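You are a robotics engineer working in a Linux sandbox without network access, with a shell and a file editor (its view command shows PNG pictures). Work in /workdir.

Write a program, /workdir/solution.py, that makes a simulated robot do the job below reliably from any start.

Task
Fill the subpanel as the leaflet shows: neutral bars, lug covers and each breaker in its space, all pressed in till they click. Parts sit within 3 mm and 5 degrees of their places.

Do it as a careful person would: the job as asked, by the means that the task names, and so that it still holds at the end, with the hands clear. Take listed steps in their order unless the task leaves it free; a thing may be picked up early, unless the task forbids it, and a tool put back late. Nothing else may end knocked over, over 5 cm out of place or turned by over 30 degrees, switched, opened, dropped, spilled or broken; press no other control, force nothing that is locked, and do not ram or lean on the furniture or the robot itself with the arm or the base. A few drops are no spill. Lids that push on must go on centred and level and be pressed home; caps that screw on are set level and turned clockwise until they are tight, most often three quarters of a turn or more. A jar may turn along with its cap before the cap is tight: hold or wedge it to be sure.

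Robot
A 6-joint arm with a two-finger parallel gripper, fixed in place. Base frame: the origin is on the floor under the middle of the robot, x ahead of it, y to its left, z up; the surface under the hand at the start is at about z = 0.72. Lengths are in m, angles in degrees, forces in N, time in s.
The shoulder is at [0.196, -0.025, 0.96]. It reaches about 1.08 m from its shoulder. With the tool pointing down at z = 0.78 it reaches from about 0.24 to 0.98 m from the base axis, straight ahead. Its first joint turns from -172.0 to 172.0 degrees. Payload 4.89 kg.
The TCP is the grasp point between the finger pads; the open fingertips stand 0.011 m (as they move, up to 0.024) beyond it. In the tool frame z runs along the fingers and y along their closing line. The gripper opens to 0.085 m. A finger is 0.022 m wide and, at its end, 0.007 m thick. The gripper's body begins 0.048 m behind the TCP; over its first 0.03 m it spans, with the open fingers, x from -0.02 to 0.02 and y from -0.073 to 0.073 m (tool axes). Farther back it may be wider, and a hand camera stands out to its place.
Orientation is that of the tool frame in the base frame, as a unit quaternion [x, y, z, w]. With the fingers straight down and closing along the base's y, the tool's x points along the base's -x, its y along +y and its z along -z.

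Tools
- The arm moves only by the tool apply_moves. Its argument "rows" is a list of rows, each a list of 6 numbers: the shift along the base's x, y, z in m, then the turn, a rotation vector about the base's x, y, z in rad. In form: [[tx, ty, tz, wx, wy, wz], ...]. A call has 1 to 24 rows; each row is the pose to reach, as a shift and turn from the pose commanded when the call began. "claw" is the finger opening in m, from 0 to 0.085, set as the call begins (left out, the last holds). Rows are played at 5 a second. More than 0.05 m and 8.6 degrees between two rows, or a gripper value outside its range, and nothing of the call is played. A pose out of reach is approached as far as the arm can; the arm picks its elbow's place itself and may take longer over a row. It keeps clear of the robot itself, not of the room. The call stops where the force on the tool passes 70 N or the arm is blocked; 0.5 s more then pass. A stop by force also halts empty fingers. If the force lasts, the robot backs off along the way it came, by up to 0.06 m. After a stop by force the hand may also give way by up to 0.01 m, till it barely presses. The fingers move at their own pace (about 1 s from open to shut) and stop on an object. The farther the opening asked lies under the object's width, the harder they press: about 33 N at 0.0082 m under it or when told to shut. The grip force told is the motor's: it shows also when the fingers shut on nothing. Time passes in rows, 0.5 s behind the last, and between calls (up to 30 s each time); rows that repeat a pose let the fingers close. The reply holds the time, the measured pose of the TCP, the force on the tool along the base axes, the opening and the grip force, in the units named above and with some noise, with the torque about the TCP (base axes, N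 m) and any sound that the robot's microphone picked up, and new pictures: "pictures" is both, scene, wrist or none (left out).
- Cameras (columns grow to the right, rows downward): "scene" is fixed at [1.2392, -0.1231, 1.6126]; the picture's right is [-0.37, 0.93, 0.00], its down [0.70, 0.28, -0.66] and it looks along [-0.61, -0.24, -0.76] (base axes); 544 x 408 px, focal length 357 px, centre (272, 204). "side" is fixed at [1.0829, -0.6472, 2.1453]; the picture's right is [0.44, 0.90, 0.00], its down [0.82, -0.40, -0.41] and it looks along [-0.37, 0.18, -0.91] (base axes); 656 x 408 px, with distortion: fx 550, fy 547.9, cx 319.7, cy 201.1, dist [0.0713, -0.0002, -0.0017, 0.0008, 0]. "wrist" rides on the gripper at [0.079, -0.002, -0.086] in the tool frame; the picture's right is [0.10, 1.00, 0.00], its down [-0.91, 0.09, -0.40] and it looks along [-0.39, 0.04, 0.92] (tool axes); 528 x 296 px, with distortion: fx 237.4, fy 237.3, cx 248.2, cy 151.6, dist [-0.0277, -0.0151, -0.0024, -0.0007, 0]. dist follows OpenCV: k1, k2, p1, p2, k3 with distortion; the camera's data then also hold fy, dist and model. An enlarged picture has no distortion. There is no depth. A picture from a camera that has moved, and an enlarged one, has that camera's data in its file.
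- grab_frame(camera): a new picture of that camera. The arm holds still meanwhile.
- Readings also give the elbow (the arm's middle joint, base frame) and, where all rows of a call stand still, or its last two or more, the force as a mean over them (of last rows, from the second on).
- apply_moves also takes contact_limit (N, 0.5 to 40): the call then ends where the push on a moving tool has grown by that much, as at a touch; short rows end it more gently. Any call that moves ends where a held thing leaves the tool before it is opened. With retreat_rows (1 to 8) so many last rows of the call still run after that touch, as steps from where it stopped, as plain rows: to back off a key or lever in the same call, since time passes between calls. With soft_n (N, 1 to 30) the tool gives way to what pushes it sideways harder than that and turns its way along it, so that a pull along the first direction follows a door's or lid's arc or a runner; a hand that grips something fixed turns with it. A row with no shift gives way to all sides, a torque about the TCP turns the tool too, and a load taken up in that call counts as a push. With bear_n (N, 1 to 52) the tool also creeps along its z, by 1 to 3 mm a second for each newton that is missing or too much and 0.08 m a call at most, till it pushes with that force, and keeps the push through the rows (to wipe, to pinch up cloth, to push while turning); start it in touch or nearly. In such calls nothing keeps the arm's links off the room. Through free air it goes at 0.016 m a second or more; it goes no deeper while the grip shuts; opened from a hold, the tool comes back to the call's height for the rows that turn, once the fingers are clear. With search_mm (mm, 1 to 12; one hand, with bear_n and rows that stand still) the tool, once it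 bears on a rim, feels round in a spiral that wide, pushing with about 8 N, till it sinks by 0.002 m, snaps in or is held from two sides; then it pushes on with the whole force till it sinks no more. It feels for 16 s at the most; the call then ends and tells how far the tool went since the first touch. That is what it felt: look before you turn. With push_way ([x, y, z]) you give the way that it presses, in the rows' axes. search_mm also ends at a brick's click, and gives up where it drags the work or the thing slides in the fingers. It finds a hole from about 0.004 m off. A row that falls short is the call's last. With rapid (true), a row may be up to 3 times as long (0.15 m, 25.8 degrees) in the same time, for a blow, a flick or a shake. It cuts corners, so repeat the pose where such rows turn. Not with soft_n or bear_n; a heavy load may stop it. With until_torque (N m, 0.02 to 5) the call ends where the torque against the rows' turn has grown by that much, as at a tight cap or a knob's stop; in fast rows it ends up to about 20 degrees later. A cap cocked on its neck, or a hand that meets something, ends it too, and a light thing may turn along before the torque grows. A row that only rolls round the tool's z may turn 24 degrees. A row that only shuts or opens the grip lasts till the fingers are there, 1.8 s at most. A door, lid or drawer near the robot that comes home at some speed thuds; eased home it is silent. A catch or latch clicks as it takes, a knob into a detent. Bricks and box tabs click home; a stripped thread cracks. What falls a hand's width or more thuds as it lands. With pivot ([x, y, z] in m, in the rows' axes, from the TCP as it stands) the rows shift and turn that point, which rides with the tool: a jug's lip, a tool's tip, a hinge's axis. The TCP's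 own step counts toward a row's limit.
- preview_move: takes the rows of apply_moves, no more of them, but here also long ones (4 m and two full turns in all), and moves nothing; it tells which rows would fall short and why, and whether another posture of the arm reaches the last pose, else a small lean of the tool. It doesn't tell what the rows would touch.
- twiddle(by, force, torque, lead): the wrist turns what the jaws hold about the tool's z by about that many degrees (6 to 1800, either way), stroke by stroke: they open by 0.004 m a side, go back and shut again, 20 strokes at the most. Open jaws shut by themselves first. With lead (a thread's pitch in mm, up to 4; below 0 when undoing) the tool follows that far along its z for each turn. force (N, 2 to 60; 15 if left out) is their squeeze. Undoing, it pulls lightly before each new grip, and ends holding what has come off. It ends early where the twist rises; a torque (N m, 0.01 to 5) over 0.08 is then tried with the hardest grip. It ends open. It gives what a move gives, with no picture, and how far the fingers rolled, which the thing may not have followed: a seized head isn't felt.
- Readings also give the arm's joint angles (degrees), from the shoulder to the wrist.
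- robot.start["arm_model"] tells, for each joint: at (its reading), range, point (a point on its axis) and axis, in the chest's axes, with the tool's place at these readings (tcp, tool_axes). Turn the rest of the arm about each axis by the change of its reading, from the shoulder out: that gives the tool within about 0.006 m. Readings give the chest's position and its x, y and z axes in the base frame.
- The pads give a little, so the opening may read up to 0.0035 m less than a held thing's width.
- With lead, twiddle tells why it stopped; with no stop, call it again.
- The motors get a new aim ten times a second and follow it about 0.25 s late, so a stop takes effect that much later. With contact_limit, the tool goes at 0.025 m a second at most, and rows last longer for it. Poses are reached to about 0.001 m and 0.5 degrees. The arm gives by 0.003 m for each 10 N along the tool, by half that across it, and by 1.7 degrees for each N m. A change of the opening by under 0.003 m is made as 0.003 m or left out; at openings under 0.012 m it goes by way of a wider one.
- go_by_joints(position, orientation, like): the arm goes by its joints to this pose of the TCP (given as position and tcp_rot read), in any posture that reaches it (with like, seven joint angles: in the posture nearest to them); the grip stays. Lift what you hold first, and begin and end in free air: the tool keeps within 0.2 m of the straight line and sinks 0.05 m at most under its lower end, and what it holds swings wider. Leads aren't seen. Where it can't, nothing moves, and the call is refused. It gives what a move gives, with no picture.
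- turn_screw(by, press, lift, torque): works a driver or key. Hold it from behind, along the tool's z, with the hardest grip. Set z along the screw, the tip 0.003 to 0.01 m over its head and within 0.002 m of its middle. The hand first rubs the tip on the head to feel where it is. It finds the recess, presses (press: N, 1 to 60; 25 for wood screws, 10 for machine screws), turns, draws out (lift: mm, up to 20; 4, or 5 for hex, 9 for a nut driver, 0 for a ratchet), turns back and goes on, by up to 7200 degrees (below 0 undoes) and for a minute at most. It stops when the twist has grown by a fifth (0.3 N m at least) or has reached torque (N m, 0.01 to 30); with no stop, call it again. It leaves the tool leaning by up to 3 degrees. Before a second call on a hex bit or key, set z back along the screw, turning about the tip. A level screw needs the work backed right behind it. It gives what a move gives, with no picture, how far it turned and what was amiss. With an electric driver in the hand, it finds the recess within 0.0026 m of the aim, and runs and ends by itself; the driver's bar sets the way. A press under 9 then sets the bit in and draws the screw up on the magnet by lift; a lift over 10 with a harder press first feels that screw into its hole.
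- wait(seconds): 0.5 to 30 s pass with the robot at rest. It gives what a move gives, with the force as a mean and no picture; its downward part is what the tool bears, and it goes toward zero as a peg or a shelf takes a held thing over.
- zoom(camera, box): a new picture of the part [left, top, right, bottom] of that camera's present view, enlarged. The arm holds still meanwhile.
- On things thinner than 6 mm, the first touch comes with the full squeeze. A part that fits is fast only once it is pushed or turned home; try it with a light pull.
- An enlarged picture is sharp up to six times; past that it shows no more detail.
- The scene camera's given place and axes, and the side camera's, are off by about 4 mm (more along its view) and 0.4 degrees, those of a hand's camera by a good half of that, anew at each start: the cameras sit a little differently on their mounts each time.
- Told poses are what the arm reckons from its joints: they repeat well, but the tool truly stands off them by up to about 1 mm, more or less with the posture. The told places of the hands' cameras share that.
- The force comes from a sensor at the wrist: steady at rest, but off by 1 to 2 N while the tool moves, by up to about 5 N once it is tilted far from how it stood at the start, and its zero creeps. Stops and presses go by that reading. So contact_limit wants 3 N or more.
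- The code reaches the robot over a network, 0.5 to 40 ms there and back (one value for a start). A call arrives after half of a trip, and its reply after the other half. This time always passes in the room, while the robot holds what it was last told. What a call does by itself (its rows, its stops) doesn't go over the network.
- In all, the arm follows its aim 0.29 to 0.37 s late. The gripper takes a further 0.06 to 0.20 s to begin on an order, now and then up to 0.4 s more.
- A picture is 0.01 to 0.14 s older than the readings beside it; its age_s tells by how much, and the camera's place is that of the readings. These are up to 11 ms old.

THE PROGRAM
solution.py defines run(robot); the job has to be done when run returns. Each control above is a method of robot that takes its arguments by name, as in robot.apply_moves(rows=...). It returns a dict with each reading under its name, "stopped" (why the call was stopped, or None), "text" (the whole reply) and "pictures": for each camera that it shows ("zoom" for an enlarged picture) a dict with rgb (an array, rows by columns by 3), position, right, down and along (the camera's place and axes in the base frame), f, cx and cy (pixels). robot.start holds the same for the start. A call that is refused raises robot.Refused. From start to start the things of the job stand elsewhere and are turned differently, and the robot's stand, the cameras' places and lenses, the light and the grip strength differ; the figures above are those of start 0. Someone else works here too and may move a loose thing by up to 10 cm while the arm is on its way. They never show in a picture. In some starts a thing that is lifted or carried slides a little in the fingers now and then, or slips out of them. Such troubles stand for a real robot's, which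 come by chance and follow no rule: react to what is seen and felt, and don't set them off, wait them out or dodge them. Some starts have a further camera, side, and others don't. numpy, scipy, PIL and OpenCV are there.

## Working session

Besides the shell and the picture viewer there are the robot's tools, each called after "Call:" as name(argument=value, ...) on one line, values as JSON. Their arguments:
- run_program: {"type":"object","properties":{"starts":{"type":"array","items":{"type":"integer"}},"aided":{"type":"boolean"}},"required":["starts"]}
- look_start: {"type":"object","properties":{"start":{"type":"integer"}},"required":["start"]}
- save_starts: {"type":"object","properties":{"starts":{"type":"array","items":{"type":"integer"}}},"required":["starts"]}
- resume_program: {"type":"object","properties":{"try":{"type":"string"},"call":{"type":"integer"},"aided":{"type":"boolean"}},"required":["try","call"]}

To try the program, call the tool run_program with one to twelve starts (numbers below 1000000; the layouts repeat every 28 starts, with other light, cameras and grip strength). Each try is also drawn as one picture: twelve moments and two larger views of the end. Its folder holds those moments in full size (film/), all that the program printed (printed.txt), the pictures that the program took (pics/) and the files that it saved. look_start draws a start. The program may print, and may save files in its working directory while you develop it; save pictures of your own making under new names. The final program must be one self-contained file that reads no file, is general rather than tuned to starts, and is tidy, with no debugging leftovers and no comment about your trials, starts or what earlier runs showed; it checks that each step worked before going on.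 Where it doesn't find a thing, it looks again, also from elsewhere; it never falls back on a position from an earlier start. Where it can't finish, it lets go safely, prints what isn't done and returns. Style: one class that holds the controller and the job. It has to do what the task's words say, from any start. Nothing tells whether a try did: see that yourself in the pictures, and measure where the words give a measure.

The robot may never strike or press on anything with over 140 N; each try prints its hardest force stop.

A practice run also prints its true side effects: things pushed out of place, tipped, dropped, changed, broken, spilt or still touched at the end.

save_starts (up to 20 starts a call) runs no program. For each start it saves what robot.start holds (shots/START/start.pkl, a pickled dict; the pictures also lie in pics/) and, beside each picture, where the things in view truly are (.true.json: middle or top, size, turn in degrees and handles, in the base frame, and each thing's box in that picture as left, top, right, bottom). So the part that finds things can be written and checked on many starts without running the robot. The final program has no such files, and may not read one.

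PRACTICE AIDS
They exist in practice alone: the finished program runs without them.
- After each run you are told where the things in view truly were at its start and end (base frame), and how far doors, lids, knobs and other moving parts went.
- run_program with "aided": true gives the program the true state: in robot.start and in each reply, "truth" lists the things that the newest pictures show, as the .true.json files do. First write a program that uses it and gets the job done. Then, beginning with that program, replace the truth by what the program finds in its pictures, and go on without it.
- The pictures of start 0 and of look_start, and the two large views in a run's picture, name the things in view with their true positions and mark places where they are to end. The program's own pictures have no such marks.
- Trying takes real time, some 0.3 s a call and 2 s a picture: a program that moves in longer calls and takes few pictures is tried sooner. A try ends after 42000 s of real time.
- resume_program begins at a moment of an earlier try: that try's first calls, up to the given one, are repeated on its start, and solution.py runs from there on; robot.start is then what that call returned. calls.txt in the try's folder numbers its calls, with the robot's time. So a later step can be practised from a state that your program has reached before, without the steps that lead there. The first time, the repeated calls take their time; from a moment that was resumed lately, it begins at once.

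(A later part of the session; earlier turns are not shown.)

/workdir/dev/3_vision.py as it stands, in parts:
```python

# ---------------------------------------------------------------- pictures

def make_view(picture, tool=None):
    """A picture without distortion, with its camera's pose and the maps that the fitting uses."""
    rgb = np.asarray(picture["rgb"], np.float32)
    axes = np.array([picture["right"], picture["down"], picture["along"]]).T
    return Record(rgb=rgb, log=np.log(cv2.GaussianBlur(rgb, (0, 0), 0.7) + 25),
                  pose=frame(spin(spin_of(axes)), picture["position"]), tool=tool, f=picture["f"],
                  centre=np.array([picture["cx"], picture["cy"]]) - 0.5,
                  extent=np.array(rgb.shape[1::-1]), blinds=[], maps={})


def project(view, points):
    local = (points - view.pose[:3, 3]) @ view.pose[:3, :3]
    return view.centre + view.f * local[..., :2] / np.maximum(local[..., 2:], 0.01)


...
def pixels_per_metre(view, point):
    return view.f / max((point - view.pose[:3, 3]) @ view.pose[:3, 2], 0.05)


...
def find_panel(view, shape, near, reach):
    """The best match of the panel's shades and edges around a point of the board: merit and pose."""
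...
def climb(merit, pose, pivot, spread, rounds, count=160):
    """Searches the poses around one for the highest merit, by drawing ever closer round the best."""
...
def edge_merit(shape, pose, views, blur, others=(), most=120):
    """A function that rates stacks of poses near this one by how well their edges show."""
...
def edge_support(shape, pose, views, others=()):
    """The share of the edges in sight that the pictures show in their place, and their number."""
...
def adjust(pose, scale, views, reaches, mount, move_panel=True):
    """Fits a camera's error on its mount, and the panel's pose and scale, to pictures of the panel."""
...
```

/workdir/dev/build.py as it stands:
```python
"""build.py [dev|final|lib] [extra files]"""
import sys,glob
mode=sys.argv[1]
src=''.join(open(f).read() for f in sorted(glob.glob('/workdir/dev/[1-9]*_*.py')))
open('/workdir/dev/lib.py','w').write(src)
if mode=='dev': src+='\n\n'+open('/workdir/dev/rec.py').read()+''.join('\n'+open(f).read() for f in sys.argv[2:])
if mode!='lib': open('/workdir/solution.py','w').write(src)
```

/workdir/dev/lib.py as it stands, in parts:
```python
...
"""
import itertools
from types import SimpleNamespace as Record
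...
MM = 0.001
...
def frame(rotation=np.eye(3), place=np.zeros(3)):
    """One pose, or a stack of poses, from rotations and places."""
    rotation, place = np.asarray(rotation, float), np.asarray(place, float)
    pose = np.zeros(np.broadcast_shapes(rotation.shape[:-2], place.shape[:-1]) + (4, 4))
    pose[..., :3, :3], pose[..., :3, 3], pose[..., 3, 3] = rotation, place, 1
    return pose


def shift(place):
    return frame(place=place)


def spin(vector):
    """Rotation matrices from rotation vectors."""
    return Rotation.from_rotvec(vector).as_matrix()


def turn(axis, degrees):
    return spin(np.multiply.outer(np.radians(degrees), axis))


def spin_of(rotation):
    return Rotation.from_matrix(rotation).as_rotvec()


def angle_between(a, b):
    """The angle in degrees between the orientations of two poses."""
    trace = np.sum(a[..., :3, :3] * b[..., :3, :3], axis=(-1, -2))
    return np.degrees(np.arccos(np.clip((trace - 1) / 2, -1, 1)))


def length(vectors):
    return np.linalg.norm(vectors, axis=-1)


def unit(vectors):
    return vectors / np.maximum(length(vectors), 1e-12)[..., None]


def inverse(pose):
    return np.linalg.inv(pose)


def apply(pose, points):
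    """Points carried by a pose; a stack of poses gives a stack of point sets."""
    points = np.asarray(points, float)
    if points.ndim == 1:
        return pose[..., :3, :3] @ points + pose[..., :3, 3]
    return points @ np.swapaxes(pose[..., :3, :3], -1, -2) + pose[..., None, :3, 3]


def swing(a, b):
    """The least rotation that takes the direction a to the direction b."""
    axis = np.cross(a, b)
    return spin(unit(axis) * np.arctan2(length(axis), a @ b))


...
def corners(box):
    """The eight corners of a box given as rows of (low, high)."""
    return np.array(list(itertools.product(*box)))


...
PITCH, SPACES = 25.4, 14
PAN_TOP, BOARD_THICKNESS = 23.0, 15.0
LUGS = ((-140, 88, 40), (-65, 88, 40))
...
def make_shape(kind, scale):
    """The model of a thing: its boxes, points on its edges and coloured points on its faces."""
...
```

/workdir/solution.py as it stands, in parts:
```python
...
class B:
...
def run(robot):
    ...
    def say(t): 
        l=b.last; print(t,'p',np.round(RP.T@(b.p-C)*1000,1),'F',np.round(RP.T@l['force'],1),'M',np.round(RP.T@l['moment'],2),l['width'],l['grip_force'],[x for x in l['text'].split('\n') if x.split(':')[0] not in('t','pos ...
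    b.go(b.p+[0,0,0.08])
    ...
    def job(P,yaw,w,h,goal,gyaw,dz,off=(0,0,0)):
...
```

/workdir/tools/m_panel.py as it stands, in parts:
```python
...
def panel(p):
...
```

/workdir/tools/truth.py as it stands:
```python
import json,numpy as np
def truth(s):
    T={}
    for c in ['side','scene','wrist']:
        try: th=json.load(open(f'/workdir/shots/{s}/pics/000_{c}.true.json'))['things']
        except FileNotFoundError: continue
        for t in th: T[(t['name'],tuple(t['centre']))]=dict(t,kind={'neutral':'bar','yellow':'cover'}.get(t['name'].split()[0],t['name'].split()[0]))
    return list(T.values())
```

View /workdir/view/a.jpg

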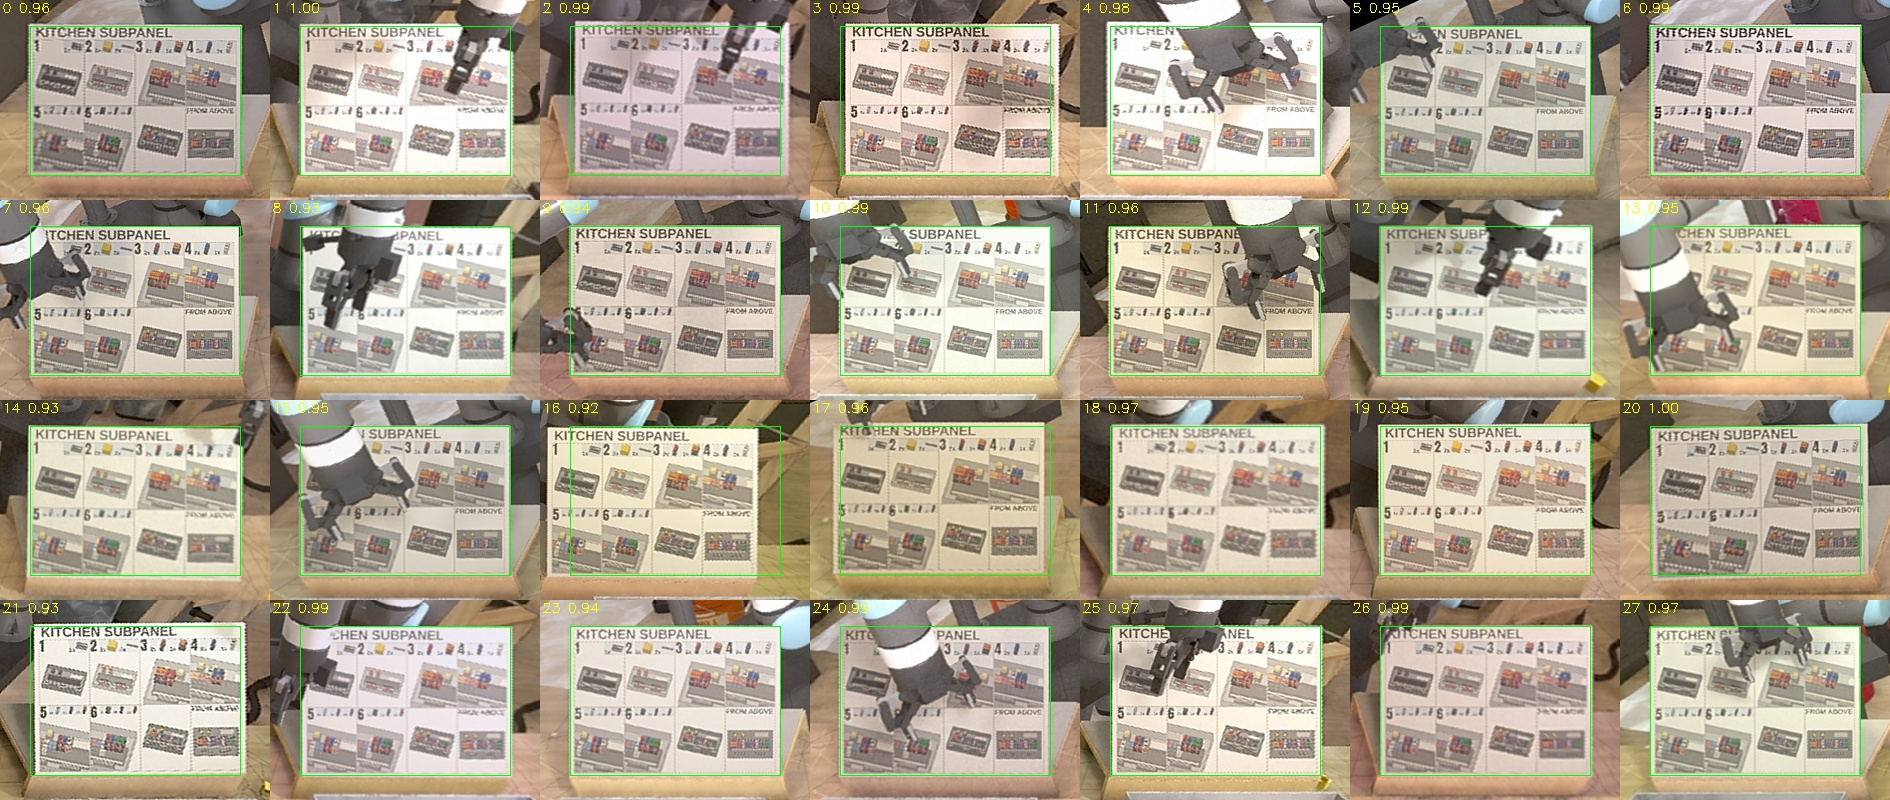

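View /workdir/view/b.jpg

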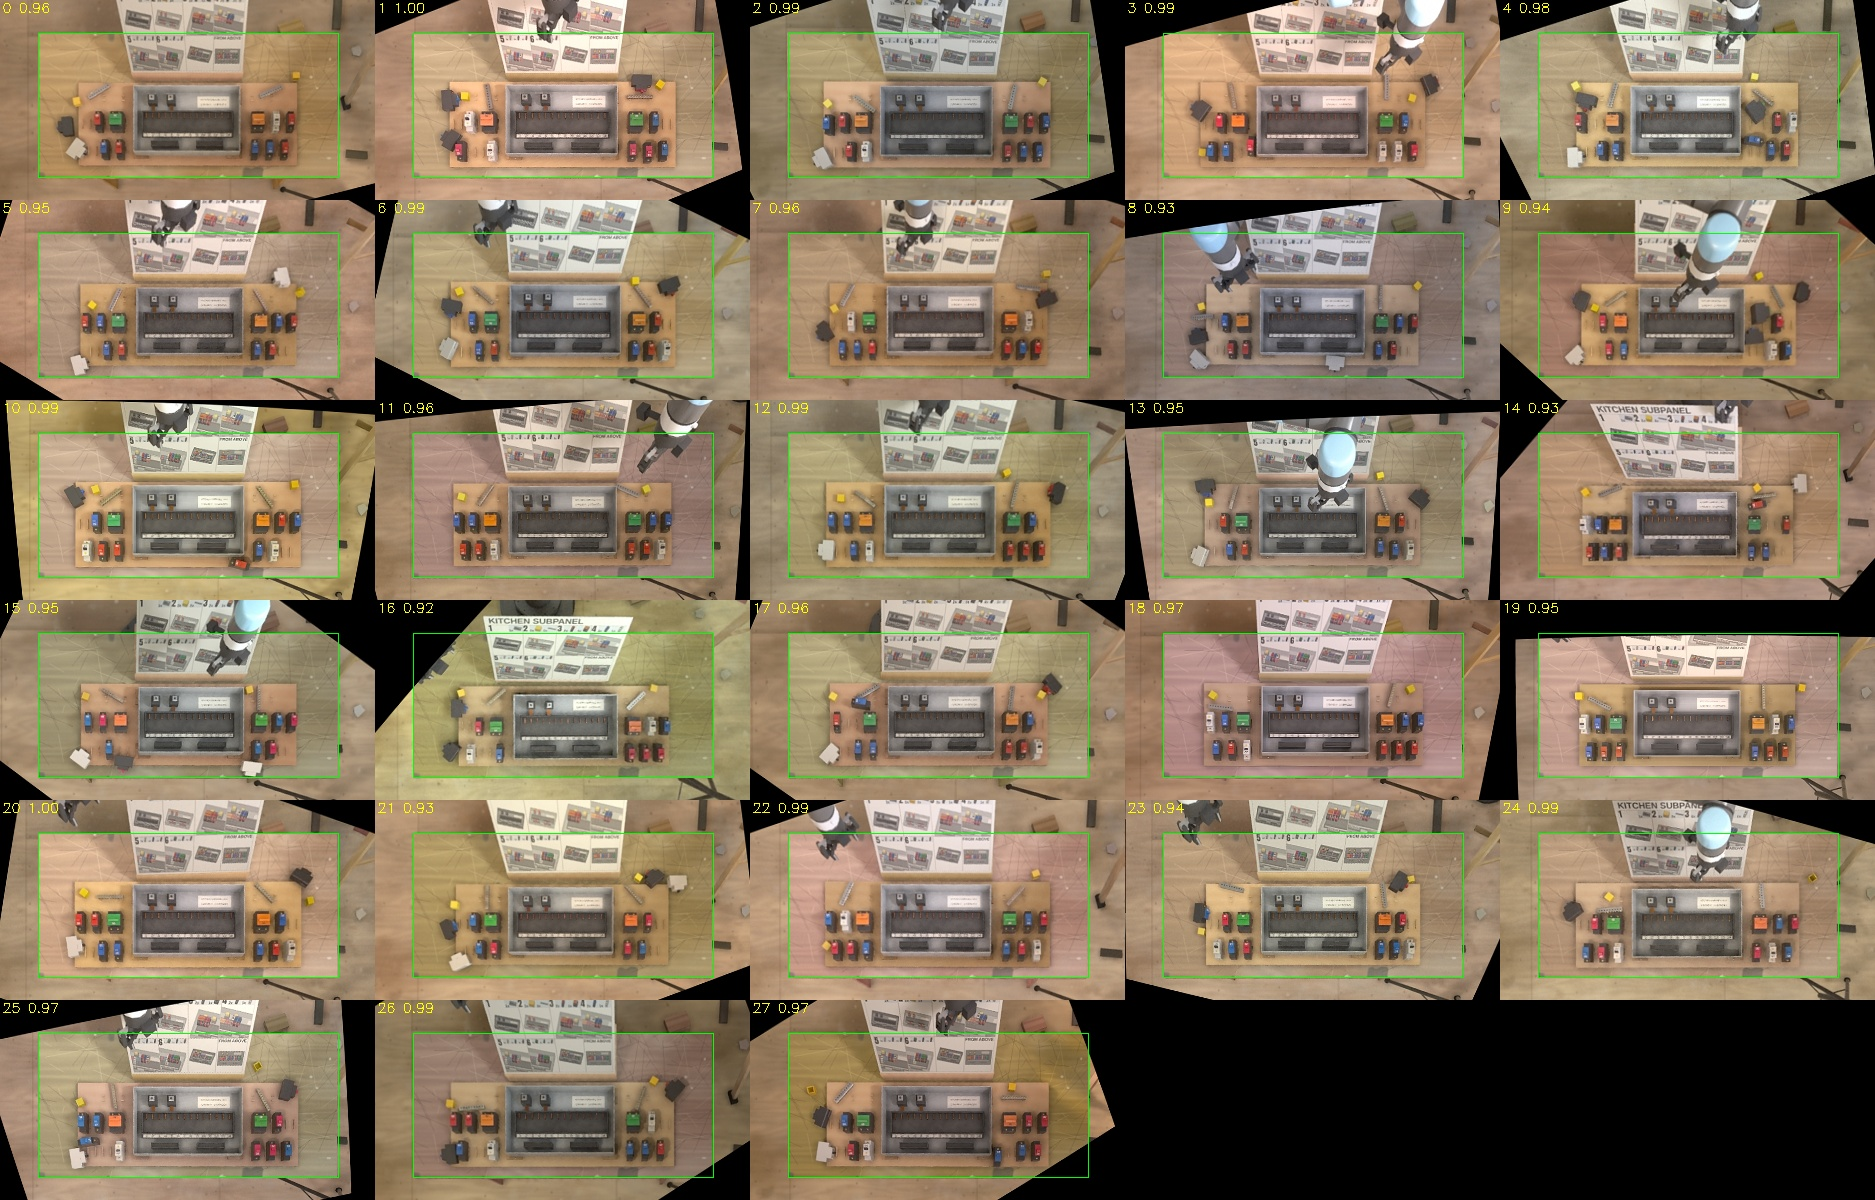

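```bash
cd /workdir
cat > dev/5_arm.py <<'E'


# ---------------------------------------------------------------- arm, hand and room

DOWN = np.diag([-1.0, 1.0, -1.0])
OPEN = 85 * MM
TABLE = np.array([[-600, 600], [-208, 368]]) * MM
BOARD = np.array([[-450, 450], [-170, 170]])
LEAFLET = frame(turn(X, 60), [0, 177 * MM, 60 * MM])
LEAFLET_SHEET = np.array([[[-213, 213], [-5, 302], [-10, 2]]]) * MM
LEAFLET_STAND = np.array([[[-216, 216], [168, 350], [-15, 62]], [[-213, 213], [260, 340], [60, 200]]]) * MM


def make_arm(start):
    """The lengths of the arm's links, from the model that the robot tells."""
    model = start["arm_model"]
    point, axis = np.array(model["point"]), np.array(model["axis"])

    def apart(a, b):
        return length(np.cross(point[b] - point[a], axis[a]))

    return Record(origin=start["chest position"] + point[0], upper=apart(1, 3), fore=apart(3, 4),
                  aside=(point[5] - point[0]) @ axis[1], wrist=abs((point[6] - point[5]) @ axis[5]),
                  hand=(model["tcp"] - point[5]) @ axis[6])


def posture(arm, poses):
    """For tool poses: the joint angles, whether they are well within range, and balls round the links."""
    hub = poses[:, :3, 3] - arm.hand * poses[:, :3, 2] - arm.origin
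    radius = np.maximum(length(hub[:, :2]), 2 * arm.aside)
    pan = np.arctan2(hub[:, 1], hub[:, 0]) - np.arcsin(arm.aside / radius)
    plane = turn(Z, np.degrees(pan))
    out, left = plane[:, :, 0], plane[:, :, 1]
    local = np.swapaxes(plane, 1, 2) @ poses[:, :3, :3] @ DOWN
    pitch, lean = np.arctan2(local[:, 0, 2], local[:, 2, 2]), np.arcsin(np.clip(local[:, 1, 2], -1, 1))
    roll = np.arctan2(-local[:, 1, 0], local[:, 1, 1])
    neck = np.cos(pitch)[:, None] * out - np.sin(pitch)[:, None] * Z
    wrist = hub - arm.wrist * neck - arm.aside * left
    bend = np.arccos(np.clip((length(wrist) ** 2 - arm.upper ** 2 - arm.fore ** 2) / (2 * arm.upper * arm.fore), -1, 1))
    lift = (np.arctan2(np.sum(wrist * out, 1), wrist[:, 2])
            - np.arctan2(arm.fore * np.sin(bend), arm.upper + arm.fore * np.cos(bend)))
    elbow = arm.upper * (np.sin(lift)[:, None] * out + np.cos(lift)[:, None] * Z)
    angles = np.degrees(np.column_stack([pan, lift, bend, lift + bend - pitch, lean + np.pi / 2, roll]))
    easy = ((angles > [-160, -30, 13, 20, 28, -171]) & (angles < [160, 85, 145, 178, 152, 171])).all(1)
    balls = [(share * elbow + 0.138 * left, 0.052) for share in np.arange(0.4, 0.85, 0.07)]
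    balls += [(share * elbow + aside * left, 0.066) for share in (0.9, 1) for aside in (0.11, 0.14, 0.17)]
    balls += [(elbow + aside * left, 0.064) for aside in (0, 0.04, 0.08)]
    balls += [(elbow + share * (wrist - elbow), 0.046) for share in np.arange(0.1, 1.01, 0.1)]
    balls += [(wrist + aside * left, 0.048) for aside in (-0.02, 0.045, 0.09, arm.aside)]
    balls += [(hub - back * neck, 0.048) for back in (0.05, 0.12)]
    balls += [(hub + ahead * poses[:, :3, 2], 0.046) for ahead in (-0.02, 0.02, 0.06)]
    return angles, easy, np.stack([ball for ball, _ in balls], 1) + arm.origin, np.array([r for _, r in balls])


def fingertip(opening):
    """How far the fingertips stand beyond the TCP at an opening."""
    return (np.sqrt(57.15 ** 2 - (opening / MM / 2 - 5.5) ** 2) - 32.95) * MM


def hand_boxes(camera, opening, closing=None):
    """Boxes round the hand in the tool frame, the two pads first, as it goes from one opening to another."""
    closing = opening if closing is None else closing
    inner, face = closing / MM / 2, opening / MM / 2
    tip, drawn = fingertip(closing) / MM, fingertip(opening) / MM
    fingers = [((-11, 11), (inner, face + 7.3), (drawn - 37.5, tip)),
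               ((-8, 8), (inner + 4, face + 14), (drawn - 20, tip - 8)),
               ((-9, 9), (inner + 4, face + 20), (drawn - 36, tip - 19)),
               ((-19.5, 19.5), (inner - 2, face + 31), (-48, tip - 37))]
    boxes = [(x, sorted(side * np.array(y)), z) for x, y, z in fingers for side in (-1, 1)]
    x, y, z = camera / MM
    boxes += [((-14, 14), (-58, 58), (-50, -34)), ((-20, 20), (-73, 73), (-100, -48)),
              ((-32, 32), (-32, 32), (-160, -72)), ((-54, 42), (-20, 20), (-160, -80)),
              ((-20, 20), (-47, 47), (-160, -90)), ((30, x), (-12, 12), (z - 32, z - 4)),
              ((x - 16, x + 26), (y - 17, y + 17), (z - 32, z + 6))]
    return np.array(boxes) * MM


def make_solids(bodies):
    """The boxes of bodies, given as pairs of a pose and boxes, in one table for the collision tests."""
    return Record(centres=np.vstack([apply(pose, boxes.mean(2)) for pose, boxes in bodies]),
                  halves=np.vstack([np.diff(boxes)[..., 0] / 2 for _, boxes in bodies]),
                  axes=np.vstack([np.tile(pose[:3, :3], (len(boxes), 1, 1)) for pose, boxes in bodies]))


def offsets_in(solids, points):
    """Where points lie in each solid's own axes, from its middle."""
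    axes = np.hstack(solids.axes)
    origin = np.einsum("ki,kij->kj", solids.centres, solids.axes)
    return (points @ axes).reshape(points.shape[:-1] + origin.shape) - origin


def nearby(solids, points, reach):
    """Those solids that come within reach of the points' bounding box."""
    extent = np.einsum("kij,kj->ki", abs(solids.axes), solids.halves) + reach
    points = points.reshape(-1, 3)
    keep = ((solids.centres + extent > points.min(0)) & (solids.centres - extent < points.max(0))).all(1)
    keep[0] = True
    return Record(centres=solids.centres[keep], halves=solids.halves[keep], axes=solids.axes[keep])


def ball_gaps(centres, radii, solids):
    solids = nearby(solids, centres, radii.max() + 0.03)
    beyond = np.maximum(abs(offsets_in(solids, centres)) - solids.halves, 0)
    return (length(beyond).min(2) - radii).min(1)


def box_gaps(poses, boxes, solids, enough=0.03):
    """For each pose, the least gap between the boxes that it carries and the solids."""
    if len(poses) > 200:
        return np.concatenate([box_gaps(poses[i:i + 200], boxes, solids, enough) for i in range(0, len(poses), 200)])
    gaps = np.full(len(poses), enough)
    if not len(poses):
        return gaps
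    halves, centres = np.diff(boxes)[..., 0] / 2, apply(poses, boxes.mean(2))
    solids = nearby(solids, centres, length(halves).max() + enough)
    offsets = offsets_in(solids, centres)
    close = length(np.maximum(abs(offsets) - solids.halves, 0)) - length(halves)[:, None] < enough
    n, m, k = np.nonzero(close)
    own = np.swapaxes(poses[n, :3, :3], 1, 2) @ solids.axes[k]
    axes = np.concatenate([np.broadcast_to(np.eye(3), own.shape), own] + [np.cross(own, e) for e in np.eye(3)], 1)
    sizes = length(axes)
    apart = (abs(axes @ offsets[n, m, k, :, None]) - abs(axes) @ solids.halves[k, :, None]
             - abs(axes @ np.swapaxes(own, 1, 2)) @ halves[m, :, None])[..., 0]
    np.minimum.at(gaps, n, np.where(sizes > 0.01, apart / np.maximum(sizes, 0.01), -1).max(1))
    return gaps


def between(a, b, yaw_hint=0.0, stride=0.02, degrees=4.0):
    """Poses from a (left out) to b: straight, leaning evenly, and turning about z nearest to the hint."""
    leans = [spin_of(swing(-Z, pose[:3, 2])) for pose in (a, b)]
    yaws = [np.degrees(spin_of(spin(-lean) @ pose[:3, :3] @ DOWN)[2]) for lean, pose in zip(leans, (a, b))]
    yaw = yaw_hint + (yaws[1] - yaws[0] - yaw_hint + 180) % 360 - 180
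    way, lean = b[:3, 3] - a[:3, 3], leans[1] - leans[0]
    count = 1 + int(max(length(way) / stride, (abs(yaw) + np.degrees(length(lean))) / degrees))
    share = np.arange(1, count + 1)[:, None] / count
    return frame(spin(leans[0] + share * lean) @ turn(Z, yaws[0] + share[:, 0] * yaw) @ DOWN, a[:3, 3] + share * way)
E
cat > dev/7_job.py <<'E'


# ---------------------------------------------------------------- the job

class Job:
    """The controller and the job. A step that does not work raises RuntimeError and is tried anew."""

    def __init__(self, robot):
        self.robot, self.reading = robot, robot.start
        self.arm = make_arm(robot.start)
        self.cameras = {name: make_view(picture) for name, picture in robot.start["pictures"].items()}
        self.mounts = {name: np.eye(4) for name in self.cameras}
        self.bracket = inverse(self.tool) @ self.cameras["wrist"].pose
        self.panel, self.scale, self.shapes = None, 0.97, {}
        self.parts, self.held, self.sounds = [], None, []
        self.surveyed = False

    # ---- state

    @property
    def tool(self):
        return frame(Rotation.from_quat(self.reading["tcp_rot"]).as_matrix(), self.reading["position"])

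    def shape(self, kind):
        if (kind, self.scale) not in self.shapes:
            self.shapes[kind, self.scale] = make_shape(kind, self.scale)
        return self.shapes[kind, self.scale]

    def hand(self, opening=None, closing=None):
        opening = min(self.reading["width"], OPEN) if opening is None else opening
        return hand_boxes(self.bracket[:3, 3], opening, closing)

    def furniture(self):
        floor = -BOARD_THICKNESS * self.scale * MM
        ground = np.array([[*TABLE, (floor - 0.05, floor)], [*BOARD * self.scale * MM, (floor, 0)]])
        return [(self.panel, ground), (self.panel, LEAFLET_STAND), (self.panel @ LEAFLET, LEAFLET_SHEET)]

    def loose_bodies(self, but=None):
        return [(part.pose, part.shape.boxes) for part in self.parts
                if part is not but and part is not self.held and part.pose is not None]

    def bodies(self, but=None):
        return self.furniture() + [(self.panel, self.shape("panel").boxes)] + self.loose_bodies(but)

    def solids(self, but=None):
        unseen = [] if self.surveyed else [(self.panel, np.array([[*TABLE, (0, 0.08)]]))]
        return make_solids(self.bodies(but) + unseen)

    # ---- moving

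    def command(self, rows, **options):
        """Plays rows; raises if they ended early for any other reason than a touch that was asked for."""
        self.reading = self.robot.apply_moves(rows=np.asarray(rows, float).tolist(), **options)
        text, stopped = self.reading["text"], self.reading["stopped"]
        for line in text.splitlines():
            if line.startswith("heard"):
                self.sounds += re.findall(r"snap|click|pop|thud", line)
        touched = bool(stopped) and "as much as was asked" in stopped
        if stopped and not touched:
            raise RuntimeError(stopped)
        if "out of reach" in text:
            raise RuntimeError("a pose was out of reach")
        return touched

    def follow(self, poses, **options):
        """Goes through poses, which lie a row apart at the most; tells whether a touch ended the way."""
        for first in range(0, len(poses), 23):
            tool, part = self.tool, poses[first:first + 23]
            rows = np.hstack([part[:, :3, 3] - tool[:3, 3], spin_of(part[:, :3, :3] @ tool[:3, :3].T)])
            if self.command(np.vstack([rows, rows[-1]]), **options):
                return True
        return False

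    def slide(self, goal, stride=0.015, **options):
        return self.follow(between(self.tool, goal, stride=stride), **options)

    def set_claw(self, opening):
        self.command(np.zeros((3, 6)), claw=float(np.clip(opening, 0, OPEN)))

    def arm_fits(self, poses, solids):
        _, fits, balls, radii = posture(self.arm, poses)
        for first in range(0, len(poses), 200):
            some = first + np.flatnonzero(fits[first:first + 200])
            if len(some):
                fits[some] = ball_gaps(balls[some], radii, solids) > 0.008
        return fits

    def load(self):
        """The hand and what it holds, as bodies in the tool frame."""
        return [(np.eye(4), self.hand())] + ([(self.held.grip, self.held.shape.boxes)] if self.held else [])

    def route(self, start, goal, load, solids):
        """The lowest way found from one pose to another that keeps clear of everything, or None."""
        def gaps(poses):
            return np.min([box_gaps(poses @ pose, boxes, solids) for pose, boxes in load], 0)

        ends = np.stack([start, goal])
        angles, end_gaps = posture(self.arm, ends)[0], gaps(ends)
        straight = between(start, goal, np.diff(angles[:, 0] - angles[:, 5])[0])
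        places = apply(inverse(self.panel), ends[:, :3, 3])
        for rise, bow in itertools.product((None, 0, 0.02, 0.04, 0.07, 0.1, 0.14, 0.2), (None, 0.0, 0.06, -0.06)):
            keys = [start, goal]
            if rise is not None:
                height = ends[:, 2, 3].max() + rise
                keys[1:1] = [shift((height - pose[2, 3]) * Z) @ pose for pose in ends]
                if bow is not None:
                    thirds = straight[[len(straight) // 8, -1 - len(straight) // 8], :3, :3]
                    ahead = apply(self.panel, [[x, bow, height - self.panel[2, 3]] for x in places[:, 0]])
                    keys[2:2] = [frame(swing(third[:, 2], -Z) @ third, at) for third, at in zip(thirds, ahead)]
            elif bow is not None:
                continue
            for index in range(1, len(keys) - 1):
                inward = unit((self.arm.origin - keys[index][:3, 3]) * [1, 1, 0])
                pulled = shift(np.outer(np.arange(0, 0.13, 0.01), inward)) @ keys[index]
                keys[index] = pulled[self.arm_fits(pulled, solids).argmax()]
            angles = posture(self.arm, np.stack(keys))[0]
            hints = np.diff(angles[:, 0] - angles[:, 5])
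            path = np.concatenate([between(a, b, hint) for a, b, hint in zip(keys, keys[1:], hints)])
            from_ends = length(path[:, None, :3, 3] - ends[:, :3, 3])
            needed = np.minimum(0.02, (end_gaps - 0.003 + 0.15 * np.maximum(from_ends - 0.05, 0)).min(1))
            rolls = posture(self.arm, np.concatenate([start[None], path]))[0][:, 5]
            leaving = (from_ends[:, 0] < 0.03) & (angle_between(path, start) < 6)
            if (abs(np.diff(rolls)).max() < 30 and (self.arm_fits(path, solids) | leaving).all()
                    and (gaps(path) >= needed).all()):
                return path
        return None

    def travel(self, goal):
        path = self.route(self.tool, goal, self.load(), self.solids())
        if path is None:
            raise RuntimeError("there is no clear way")
        self.follow(np.concatenate([path[:-2][:1], path[:-2][1::2], path[-2:]]))

    # ---- looking

    def zoom(self, camera, box):
        picture = self.robot.zoom(camera=camera, box=[int(round(edge)) for edge in box])["pictures"]["zoom"]
        view = make_view(picture, camera)
        view.pose = view.pose @ self.mounts[camera]
        view.blinds = [(self.tool, self.hand()[:-2] + [-MM, MM])]
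        if camera != "wrist":
            _, _, balls, radii = posture(self.arm, self.tool[None])
            view.blinds.append((np.eye(4), balls[0, :, :, None] + radii[:, None, None] * [-1, 1]))
        return view

    def pictures(self, camera, points, grain=None):
        """Enlarged pictures that cover the points: one, or as many as give pixels of about that size."""
        whole = self.cameras[camera]
        if camera == "wrist":
            whole.pose = self.tool @ self.bracket
        pixels = np.clip(project(whole, points), 0, whole.extent)
        low, high = pixels.min(0), pixels.max(0)
        counts = np.ones(2, int)
        if grain is not None:
            tile = whole.extent * grain * pixels_per_metre(whole, points.mean(0))
            counts = np.maximum(np.ceil((high - low) / tile - 0.2).astype(int), 1)
        size = whole.extent * np.clip(((high - low) / whole.extent / (0.95 * counts + 0.05)).max(), 1 / 6, 1)
        starts = [np.linspace(a, b - s, n) if n > 1 else [(a + b - s) / 2] for a, b, s, n in zip(low, high, size, counts)]
        starts = np.clip(list(itertools.product(*starts)), 0, whole.extent - size)
        return [self.zoom(camera, np.r_[start, start + size]) for start in starts]

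    def face(self, target, way, distance, wide=None):
        """Brings the hand's camera to look at a point from about that way and distance.

        wide is a direction that the picture's long side should follow.
        """
        side = unit(np.cross(way, X + 0.1 * Y))
        aside = np.array([(0, 0)] + list(itertools.product((7, 14, 22, 32), range(0, 360, 45))))
        ways = spin(np.radians(aside[:, :1]) * (turn(way, aside[:, 1]) @ side)) @ way
        sight = unit(self.bracket[:3, 2] + 0.7 * Z)
        rolls = turn(sight, np.arange(0, 360, 15.0))
        turns = np.stack([swing(DOWN @ sight, -each) @ DOWN @ rolls for each in ways])
        ranges = np.array([1, 0.85, 0.7, 1.2, 1.5])[:, None, None]
        eyes = target + distance * ranges[..., None] * ways[:, None]
        poses = frame(turns, eyes - turns @ self.bracket[:3, 3])
        costs = (aside[:, :1] + 40 * abs(np.log(ranges)) + 20 * (1 + poses[..., 2, 2])).ravel()
        poses = poses.reshape(-1, 4, 4)
        angles, easy, _, _ = posture(self.arm, poses)
        costs += 0.04 * abs(angles[:, 5] - posture(self.arm, self.tool[None])[0][0, 5])
        if wide is not None:
            costs += 15 * (1 - (poses[:, :3, 1] @ wide) ** 2)
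        poses, solids = poses[easy][np.argsort(costs[easy])], self.solids()
        for first in range(0, len(poses), 100):
            some = poses[first:first + 100]
            clear = self.arm_fits(some, solids) & (box_gaps(some, self.hand(), solids) > 0.028)
            for pose in some[clear][:3]:
                if self.route(self.tool, pose, self.load(), solids) is not None:
                    return self.travel(pose)
        raise RuntimeError("there is no place to look from")

    def look_over(self, middle, half, slope, distance, grain=None):
        """Pictures of a box in the panel's frame, seen from above with that slope."""
        way = self.panel[:3, :3] @ unit(np.r_[slope, 1.0])
        wide = None if half[0] == half[1] else self.panel[:3, int(half[1] > half[0])]
        self.face(apply(self.panel, middle), way, distance, wide)
        return self.pictures("wrist", apply(self.panel, middle + corners(np.outer(half, [-1, 1]))), grain)

    # ---- finding the panel

    def sight_panel(self):
        """Finds the panel roughly in the fixed cameras' pictures."""
        shape, found = self.shape("panel"), []
        for name, whole in self.cameras.items():
            if name != "wrist":
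                view = self.zoom(name, np.r_[0, 0, whole.extent])
                eye, ahead = view.pose[:3, 3], view.pose[:3, 2]
                _, pose = find_panel(view, shape, eye + ahead * (BOARD_HEIGHT - eye[2]) / ahead[2], 0.4)
                view, = self.pictures(name, apply(pose, 1.25 * corners(shape.bounds)))
                found.append(find_panel(view, shape, pose[:3, 3], 0.08))
        merit, self.panel = max(found, key=lambda match: match[0])
        if merit < 0.08:
            raise RuntimeError("the panel is not in sight")

    def measure_panel(self):
        """Fits the panel's pose and size, and the errors of the cameras, to views from several sides."""
        views = []
        for slope, wide in (((0, 0.1), 0), ((-0.4, -0.1), 1), ((0.1, 0.25), 0), ((0.4, -0.1), 1)):
            bounds = self.shape("panel").bounds
            self.face(self.panel[:3, 3], self.panel[:3, :3] @ unit(np.r_[slope, 1.0]), 0.36, self.panel[:3, wide])
            if not views:
                view, = self.pictures("wrist", apply(self.panel, 1.15 * corners(bounds)))
                self.panel = max((find_panel(view, make_shape("panel", scale), self.panel[:3, 3], 0.08)
                                  for scale in (0.92, 0.96, 1.0, 1.04)), key=lambda match: match[0])[1]
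            views += self.pictures("wrist", apply(self.panel, 0.9 * corners(bounds)), 0.7 * MM)
        fits = []
        for scale in (0.91, 0.94, 0.97, 1.0, 1.03):
            shape, pose = make_shape("panel", scale), self.panel
            for blur in (5 * MM, 2.5 * MM):
                merit = edge_merit(shape, pose, views, blur, most=250)
                pose = climb(merit, pose, pose[:3, 3], blur * np.array([1, 1, 2, 0, 0, 3]), 5, 100)
            fits.append((merit(pose[None])[0], scale, pose))
        _, scale, pose = max(fits, key=lambda fit: fit[0])
        pose, scale, mount = adjust(pose, scale, views, (4, 4, 3, 3, 2, 2, 1.5, 1.5, 1, 1), self.mounts["wrist"])
        if edge_support(make_shape("panel", scale), pose, views)[0] < 0.4:
            raise RuntimeError("the panel does not fit its pictures")
        self.panel, self.scale, self.mounts["wrist"] = pose, scale, mount
        return views

    def align_camera(self, name):
        """Fits a fixed camera's error to its pictures of the measured panel."""
        shape, pose = self.shape("panel"), self.panel
        views = self.pictures(name, apply(pose, corners(shape.bounds)), 0.8 * MM)
        for blur in (6 * MM, 3 * MM, 1.5 * MM):
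            pose = climb(edge_merit(shape, pose, views, blur, most=400), pose, pose[:3, 3],
                         blur * np.array([1.5, 1.5, 0, 0, 0, 1.5]), 5)
        change = inverse(views[0].pose) @ self.panel @ inverse(pose) @ views[0].pose
        for view in views:
            view.pose = view.pose @ change
        self.mounts[name] = adjust(self.panel, self.scale, views, (3, 2, 2, 1.5, 1), self.mounts[name] @ change, False)[2]
        return views
E
sed -i 's/^import itertools$/import itertools\nimport re/' dev/1_geom.py
sed -i 's/^PAN_TOP, BOARD_THICKNESS = 23.0, 15.0/PAN_TOP, BOARD_THICKNESS = 23.0, 15.0\nBOARD_HEIGHT = 0.735  # roughly, in metres: a first guess for the cameras/' dev/2_shapes.py
sed -i 's/def make_view(picture, tool=None):/def make_view(picture, camera=None):/; s/tool=tool, f=/camera=camera, f=/' dev/3_vision.py
cat > dev/rec.py <<'E'
# ======== dev recorder ========
import pickle as _pk, time as _time, traceback as _tb
np.set_printoptions(precision=2,suppress=True,linewidth=200)
_LOG=open('log.txt','w',buffering=1); _T0=_time.time(); _V=open('views.pkl','wb'); _N=[0,0]
def note(*a): print(f'[{_time.time()-_T0:.0f}s c{_N[0]} v{_N[1]}]',*a,file=_LOG)
class Rec:
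    def __init__(s,r): s.r=r; s.start=r.start; s.Refused=r.Refused; s.spent=0
    def __getattr__(s,n):
        def f(**k):
            t=_time.time(); _N[0]+=1
            r=getattr(s.r,n)(**k); s.spent+=_time.time()-t
            if n=='apply_moves':
                x=[l for l in r['text'].split('\n') if l.split(':')[0] not in('t','position','tcp_rot','force','mean force','moment','width','grip_force','joint angles','elbow','chest position','chest axes',"joints allow a turn about the tool's z of")]
                if x: note('   !',[l[:150] if 'as was asked' not in l else 'touch' for l in x],r['force'])
            return r
        return f
_zoom=Job.zoom
def _z(self,camera,box):
    v=_zoom(self,camera,box); v.index=_N[1]; _N[1]+=1
    _pk.dump(dict(png=cv2.imencode('.png',v.rgb.astype(np.uint8))[1],told=v.pose@inverse(self.mounts[camera]),camera=camera,f=v.f,centre=v.centre,blinds=v.blinds,tool=self.tool,width=self.reading['width'],call=_N[0],tag=getattr(self,'tag','')),_V); _V.flush()
    return v
Job.zoom=_z
def dump_state(j,name='state.pkl'):
    _pk.dump(dict(start=j.robot.start,**{k:v for k,v in vars(j).items() if k not in('robot','cameras','shapes')}),open(name,'wb'))
E
cat > dev/x_survey.py <<'E'
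def run(robot):
    j=Job(Rec(robot))
    try:
        note('ik',posture(j.arm,j.tool[None])[0],robot.start['joint angles'],j.bracket[:3,3]*1000,j.bracket[:3,2])
        j.sight_panel(); note('coarse',j.panel[:3,3]*1000)
        j.tag='panel'; V=j.measure_panel(); m=j.mounts['wrist']
        note('panel',j.panel[:3,3]*1000,np.degrees(spin_of(j.panel[:3,:3]))[2],j.scale,m[:3,3]*1000,np.degrees(spin_of(m[:3,:3])),edge_support(j.shape('panel'),j.panel,V))
        j.tag='leaflet'; F=j.panel@LEAFLET; pts=apply(F,corners([[.095,.205],[.025,.105],[0,0]]))
        j.face(pts.mean(0),unit(F[:3,2]+1.2*Z),.24,j.panel[:3,0]); j.pictures('wrist',pts)
        for side in(1,-1):
            for y in(-.07,.19):
                for slope in((0,0),(-.35*side,.15),(.15*side,.4)):
                    j.tag=f'survey {side} {y}'
                    V=j.look_over(np.array([side*.4,y,.01]),[.2,.15,0],slope,.38,.7*MM)
                    e=apply(inverse(j.panel),V[0].pose[:3,3])-[side*.4,y,0]
                    note(j.tag,slope,e[:2]/e[2],e[2],len(V),posture(j.arm,j.tool[None])[0][0]-np.delete(j.reading['joint angles'],2))
            for c in j.cameras:
                if c!='wrist':
                    if side==1: j.tag='panel'; V=j.align_camera(c); note(c,edge_support(j.shape('panel'),j.panel,V))
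                    else: j.tag='leaflet'; j.pictures(c,pts)
                    j.tag='fixed'; j.pictures(c,apply(j.panel,corners([[-side*.2,-side*.58],[-.21,.3],[0,0]])),.8*MM)
        for x in(-.11,.11):
            for slope in((-.3,-.1),(.3,-.1)):
                j.tag='front'; V=j.look_over(np.array([x,-.165,.01]),[.14,.06,0],slope,.28,.7*MM)
                e=apply(inverse(j.panel),V[0].pose[:3,3])-[x,-.165,0]; note(j.tag,e[:2]/e[2],e[2],len(V))
    except Exception: note(_tb.format_exc()); print('failed')
    note('done',j.robot.spent); dump_state(j)
E
python3 dev/build.py dev dev/x_survey.py; cat > /tmp/f.py <<'E'
import sys,pickle,time; sys.path[:0]=['dev','tools']
from lib import *
np.set_printoptions(precision=3,suppress=True)
st=pickle.load(open('shots/0/start.pkl','rb')); j=Job(Record(start=st)); print(j.arm)
j.panel=frame(turn(Z,50.84),[.65143,-.40731,.734]); j.scale=.965
L=pickle.load(open('runs/005_start0/log.pkl','rb'))
for i in(0,7,14,28,55,75,83):
    j.reading=L[i]['read']; a,e,b,r=posture(j.arm,j.tool[None]); print(a[0]-np.delete(j.reading['joint angles'],2),e,ball_gaps(b,r,j.solids()))
E
python3 /tmp/f.py
```

```text
namespace(origin=array([0.06, 0.  , 0.96]), upper=np.float64(0.4249962068163062), fore=np.float64(0.39195116243691797), aside=np.float64(0.13396977), wrist=np.float64(0.09991509000000001), hand=np.float64(0.24213746000000003))
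[ 0.001 -0.296  0.484  0.269 -0.088  0.047] [False] [0.004]
[ 0.025  0.017 -0.032 -0.011  0.019  0.049] [ True] [0.077]
[-0.026  0.08  -0.047 -0.075  0.007  0.041] [ True] [0.147]
[ 0.036 -0.003 -0.053 -0.024  0.005 -0.043] [ True] [0.008]
[ 0.022 -0.093  0.064  0.107  0.014  0.108] [ True] [0.066]
[-0.01  -1.583  3.152  1.565 -0.057 -0.038] [False] [-0.009]
[ 0.02  -1.844  3.691  2.002 -0.028  0.061] [False] [0.002]
```

```bash
cd /workdir && python3 - <<'E'
s=open('dev/5_arm.py').read()
s=s.replace('''    balls = [(share * elbow + 0.138 * left, 0.052) for share in np.arange(0.4, 0.85, 0.07)]
    balls += [(share * elbow + aside * left, 0.066) for share in (0.9, 1) for aside in (0.11, 0.14, 0.17)]
''','''    balls = [(share * elbow + aside * left, 0.066) for share in np.linspace(0.4, 1, 8) for aside in (0.1, 0.14, 0.18)]
''')
open('dev/5_arm.py','w').write(s)
E
sed -i 's/solids) > 0.008/solids) > 0.01/' dev/7_job.py; python3 dev/build.py dev dev/x_survey.py; python3 /tmp/f.py | cut -c44-
```

```text
 upper=np.float64(0.4249962068163062), fore=np.float64(0.39195116243691797), aside=np.float64(0.13396977), wrist=np.float64(0.09991509000000001), hand=np.float64(0.24213746000000003))
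 [False] [-0.005]
 [ True] [0.077]
 [ True] [0.122]
 [ True] [0.001]
 [ True] [0.066]
 [False] [-0.009]
 [False] [0.002]
```

Call:
run_program(starts=[8,16])

```text
start 8: the program ran to its end; ended at 90 s after 95 calls; force stops 0; side effects: none; picture: runs/007_start8/film.png
truly, at the start (base frame, m): neutral bar middle [0.286, -0.642, 0.743], turned 51.0 degrees; neutral bar middle [0.671, -0.055, 0.748], turned -40.0 degrees; yellow lug cover middle [0.251, -0.621, 0.737], turned 157.0 degrees; yellow lug cover middle [0.729, 0.081, 0.751], turned -174.0 degrees; orange double breaker middle [0.414, -0.532, 0.772], turned -128.0 degrees; red breaker middle [0.502, -0.589, 0.772], turned -130.0 degrees; red breaker middle [0.466, -0.632, 0.772], turned 50.0 degrees; white breaker middle [0.41, -0.769, 0.745], turned -130.0 degrees; blue breaker middle [0.371, -0.583, 0.772], turned 50.0 degrees; blue breaker middle [0.33, -0.703, 0.745], turned -130.0 degrees; red breaker middle [0.86, -0.158, 0.772], turned -130.0 degrees; blue breaker middle [0.824, -0.201, 0.772], turned -130.0 degrees; white breaker middle [0.76, -0.361, 0.751], turned -44.0 degrees; red breaker middle [0.83, -0.03, 0.772], turned -130.0 degrees; blue breaker middle [0.794, -0.073, 0.772], turned -130.0 degrees; green double breaker middle [0.752, -0.125, 0.772], turned -130.0 degrees
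truly, at the end (base frame, m): neutral bar middle [0.286, -0.642, 0.743], turned 51.0 degrees; neutral bar middle [0.671, -0.055, 0.748], turned -40.0 degrees; yellow lug cover middle [0.251, -0.621, 0.737], turned 157.0 degrees; yellow lug cover middle [0.729, 0.081, 0.751], turned -174.0 degrees; orange double breaker middle [0.414, -0.532, 0.772], turned -128.0 degrees; red breaker middle [0.502, -0.589, 0.772], turned -130.0 degrees; red breaker middle [0.466, -0.632, 0.772], turned 50.0 degrees; white breaker middle [0.41, -0.769, 0.745], turned -130.0 degrees; blue breaker middle [0.371, -0.583, 0.772], turned 50.0 degrees; blue breaker middle [0.33, -0.703, 0.745], turned -130.0 degrees; red breaker middle [0.86, -0.158, 0.772], turned -130.0 degrees; blue breaker middle [0.824, -0.201, 0.772], turned -130.0 degrees; white breaker middle [0.76, -0.361, 0.751], turned -44.0 degrees; red breaker middle [0.83, -0.03, 0.772], turned -130.0 degrees; blue breaker middle [0.794, -0.073, 0.772], turned -130.0 degrees; green double breaker middle [0.752, -0.125, 0.772], turned -130.0 degrees

start 16: the program ran to its end; ended at 75 s after 85 calls; force stops 0; side effects: none; picture: runs/007_start16/film.png
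truly, at the start (base frame, m): neutral bar middle [0.283, -0.607, 0.736], turned 80.0 degrees; neutral bar middle [0.711, -0.267, 0.733], turned 84.0 degrees; yellow lug cover middle [0.169, -0.681, 0.738], turned -33.0 degrees; yellow lug cover middle [0.731, -0.188, 0.738], turned -65.0 degrees; orange double breaker middle [0.759, -0.355, 0.759], turned 40.0 degrees; red breaker middle [0.901, -0.371, 0.759], turned 40.0 degrees; red breaker middle [0.816, -0.442, 0.759], turned 40.0 degrees; white breaker middle [0.349, -0.835, 0.759], turned -140.0 degrees; blue breaker middle [0.276, -0.883, 0.732], turned -140.0 degrees; blue breaker middle [0.203, -0.732, 0.739], turned -140.0 degrees; red breaker middle [0.859, -0.406, 0.759], turned -140.0 degrees; blue breaker middle [0.852, -0.276, 0.759], turned -140.0 degrees; white breaker middle [0.81, -0.312, 0.759], turned -140.0 degrees; red breaker middle [0.307, -0.735, 0.759], turned 40.0 degrees; blue breaker middle [0.434, -0.763, 0.759], turned 40.0 degrees; green double breaker middle [0.358, -0.692, 0.759], turned 40.0 degrees
truly, at the end (base frame, m): neutral bar middle [0.283, -0.607, 0.736], turned 80.0 degrees; neutral bar middle [0.711, -0.267, 0.733], turned 84.0 degrees; yellow lug cover middle [0.169, -0.681, 0.738], turned -33.0 degrees; yellow lug cover middle [0.731, -0.188, 0.738], turned -65.0 degrees; orange double breaker middle [0.759, -0.355, 0.759], turned 40.0 degrees; red breaker middle [0.901, -0.371, 0.759], turned 40.0 degrees; red breaker middle [0.816, -0.442, 0.759], turned 40.0 degrees; white breaker middle [0.349, -0.835, 0.759], turned -140.0 degrees; blue breaker middle [0.276, -0.883, 0.732], turned -140.0 degrees; blue breaker middle [0.203, -0.732, 0.739], turned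 -140.0 degrees; red breaker middle [0.859, -0.406, 0.759], turned -140.0 degrees; blue breaker middle [0.852, -0.276, 0.759], turned -140.0 degrees; white breaker middle [0.81, -0.312, 0.759], turned -140.0 degrees; red breaker middle [0.307, -0.735, 0.759], turned 40.0 degrees; blue breaker middle [0.434, -0.763, 0.759], turned 40.0 degrees; green double breaker middle [0.358, -0.692, 0.759], turned 40.0 degrees
failed
```

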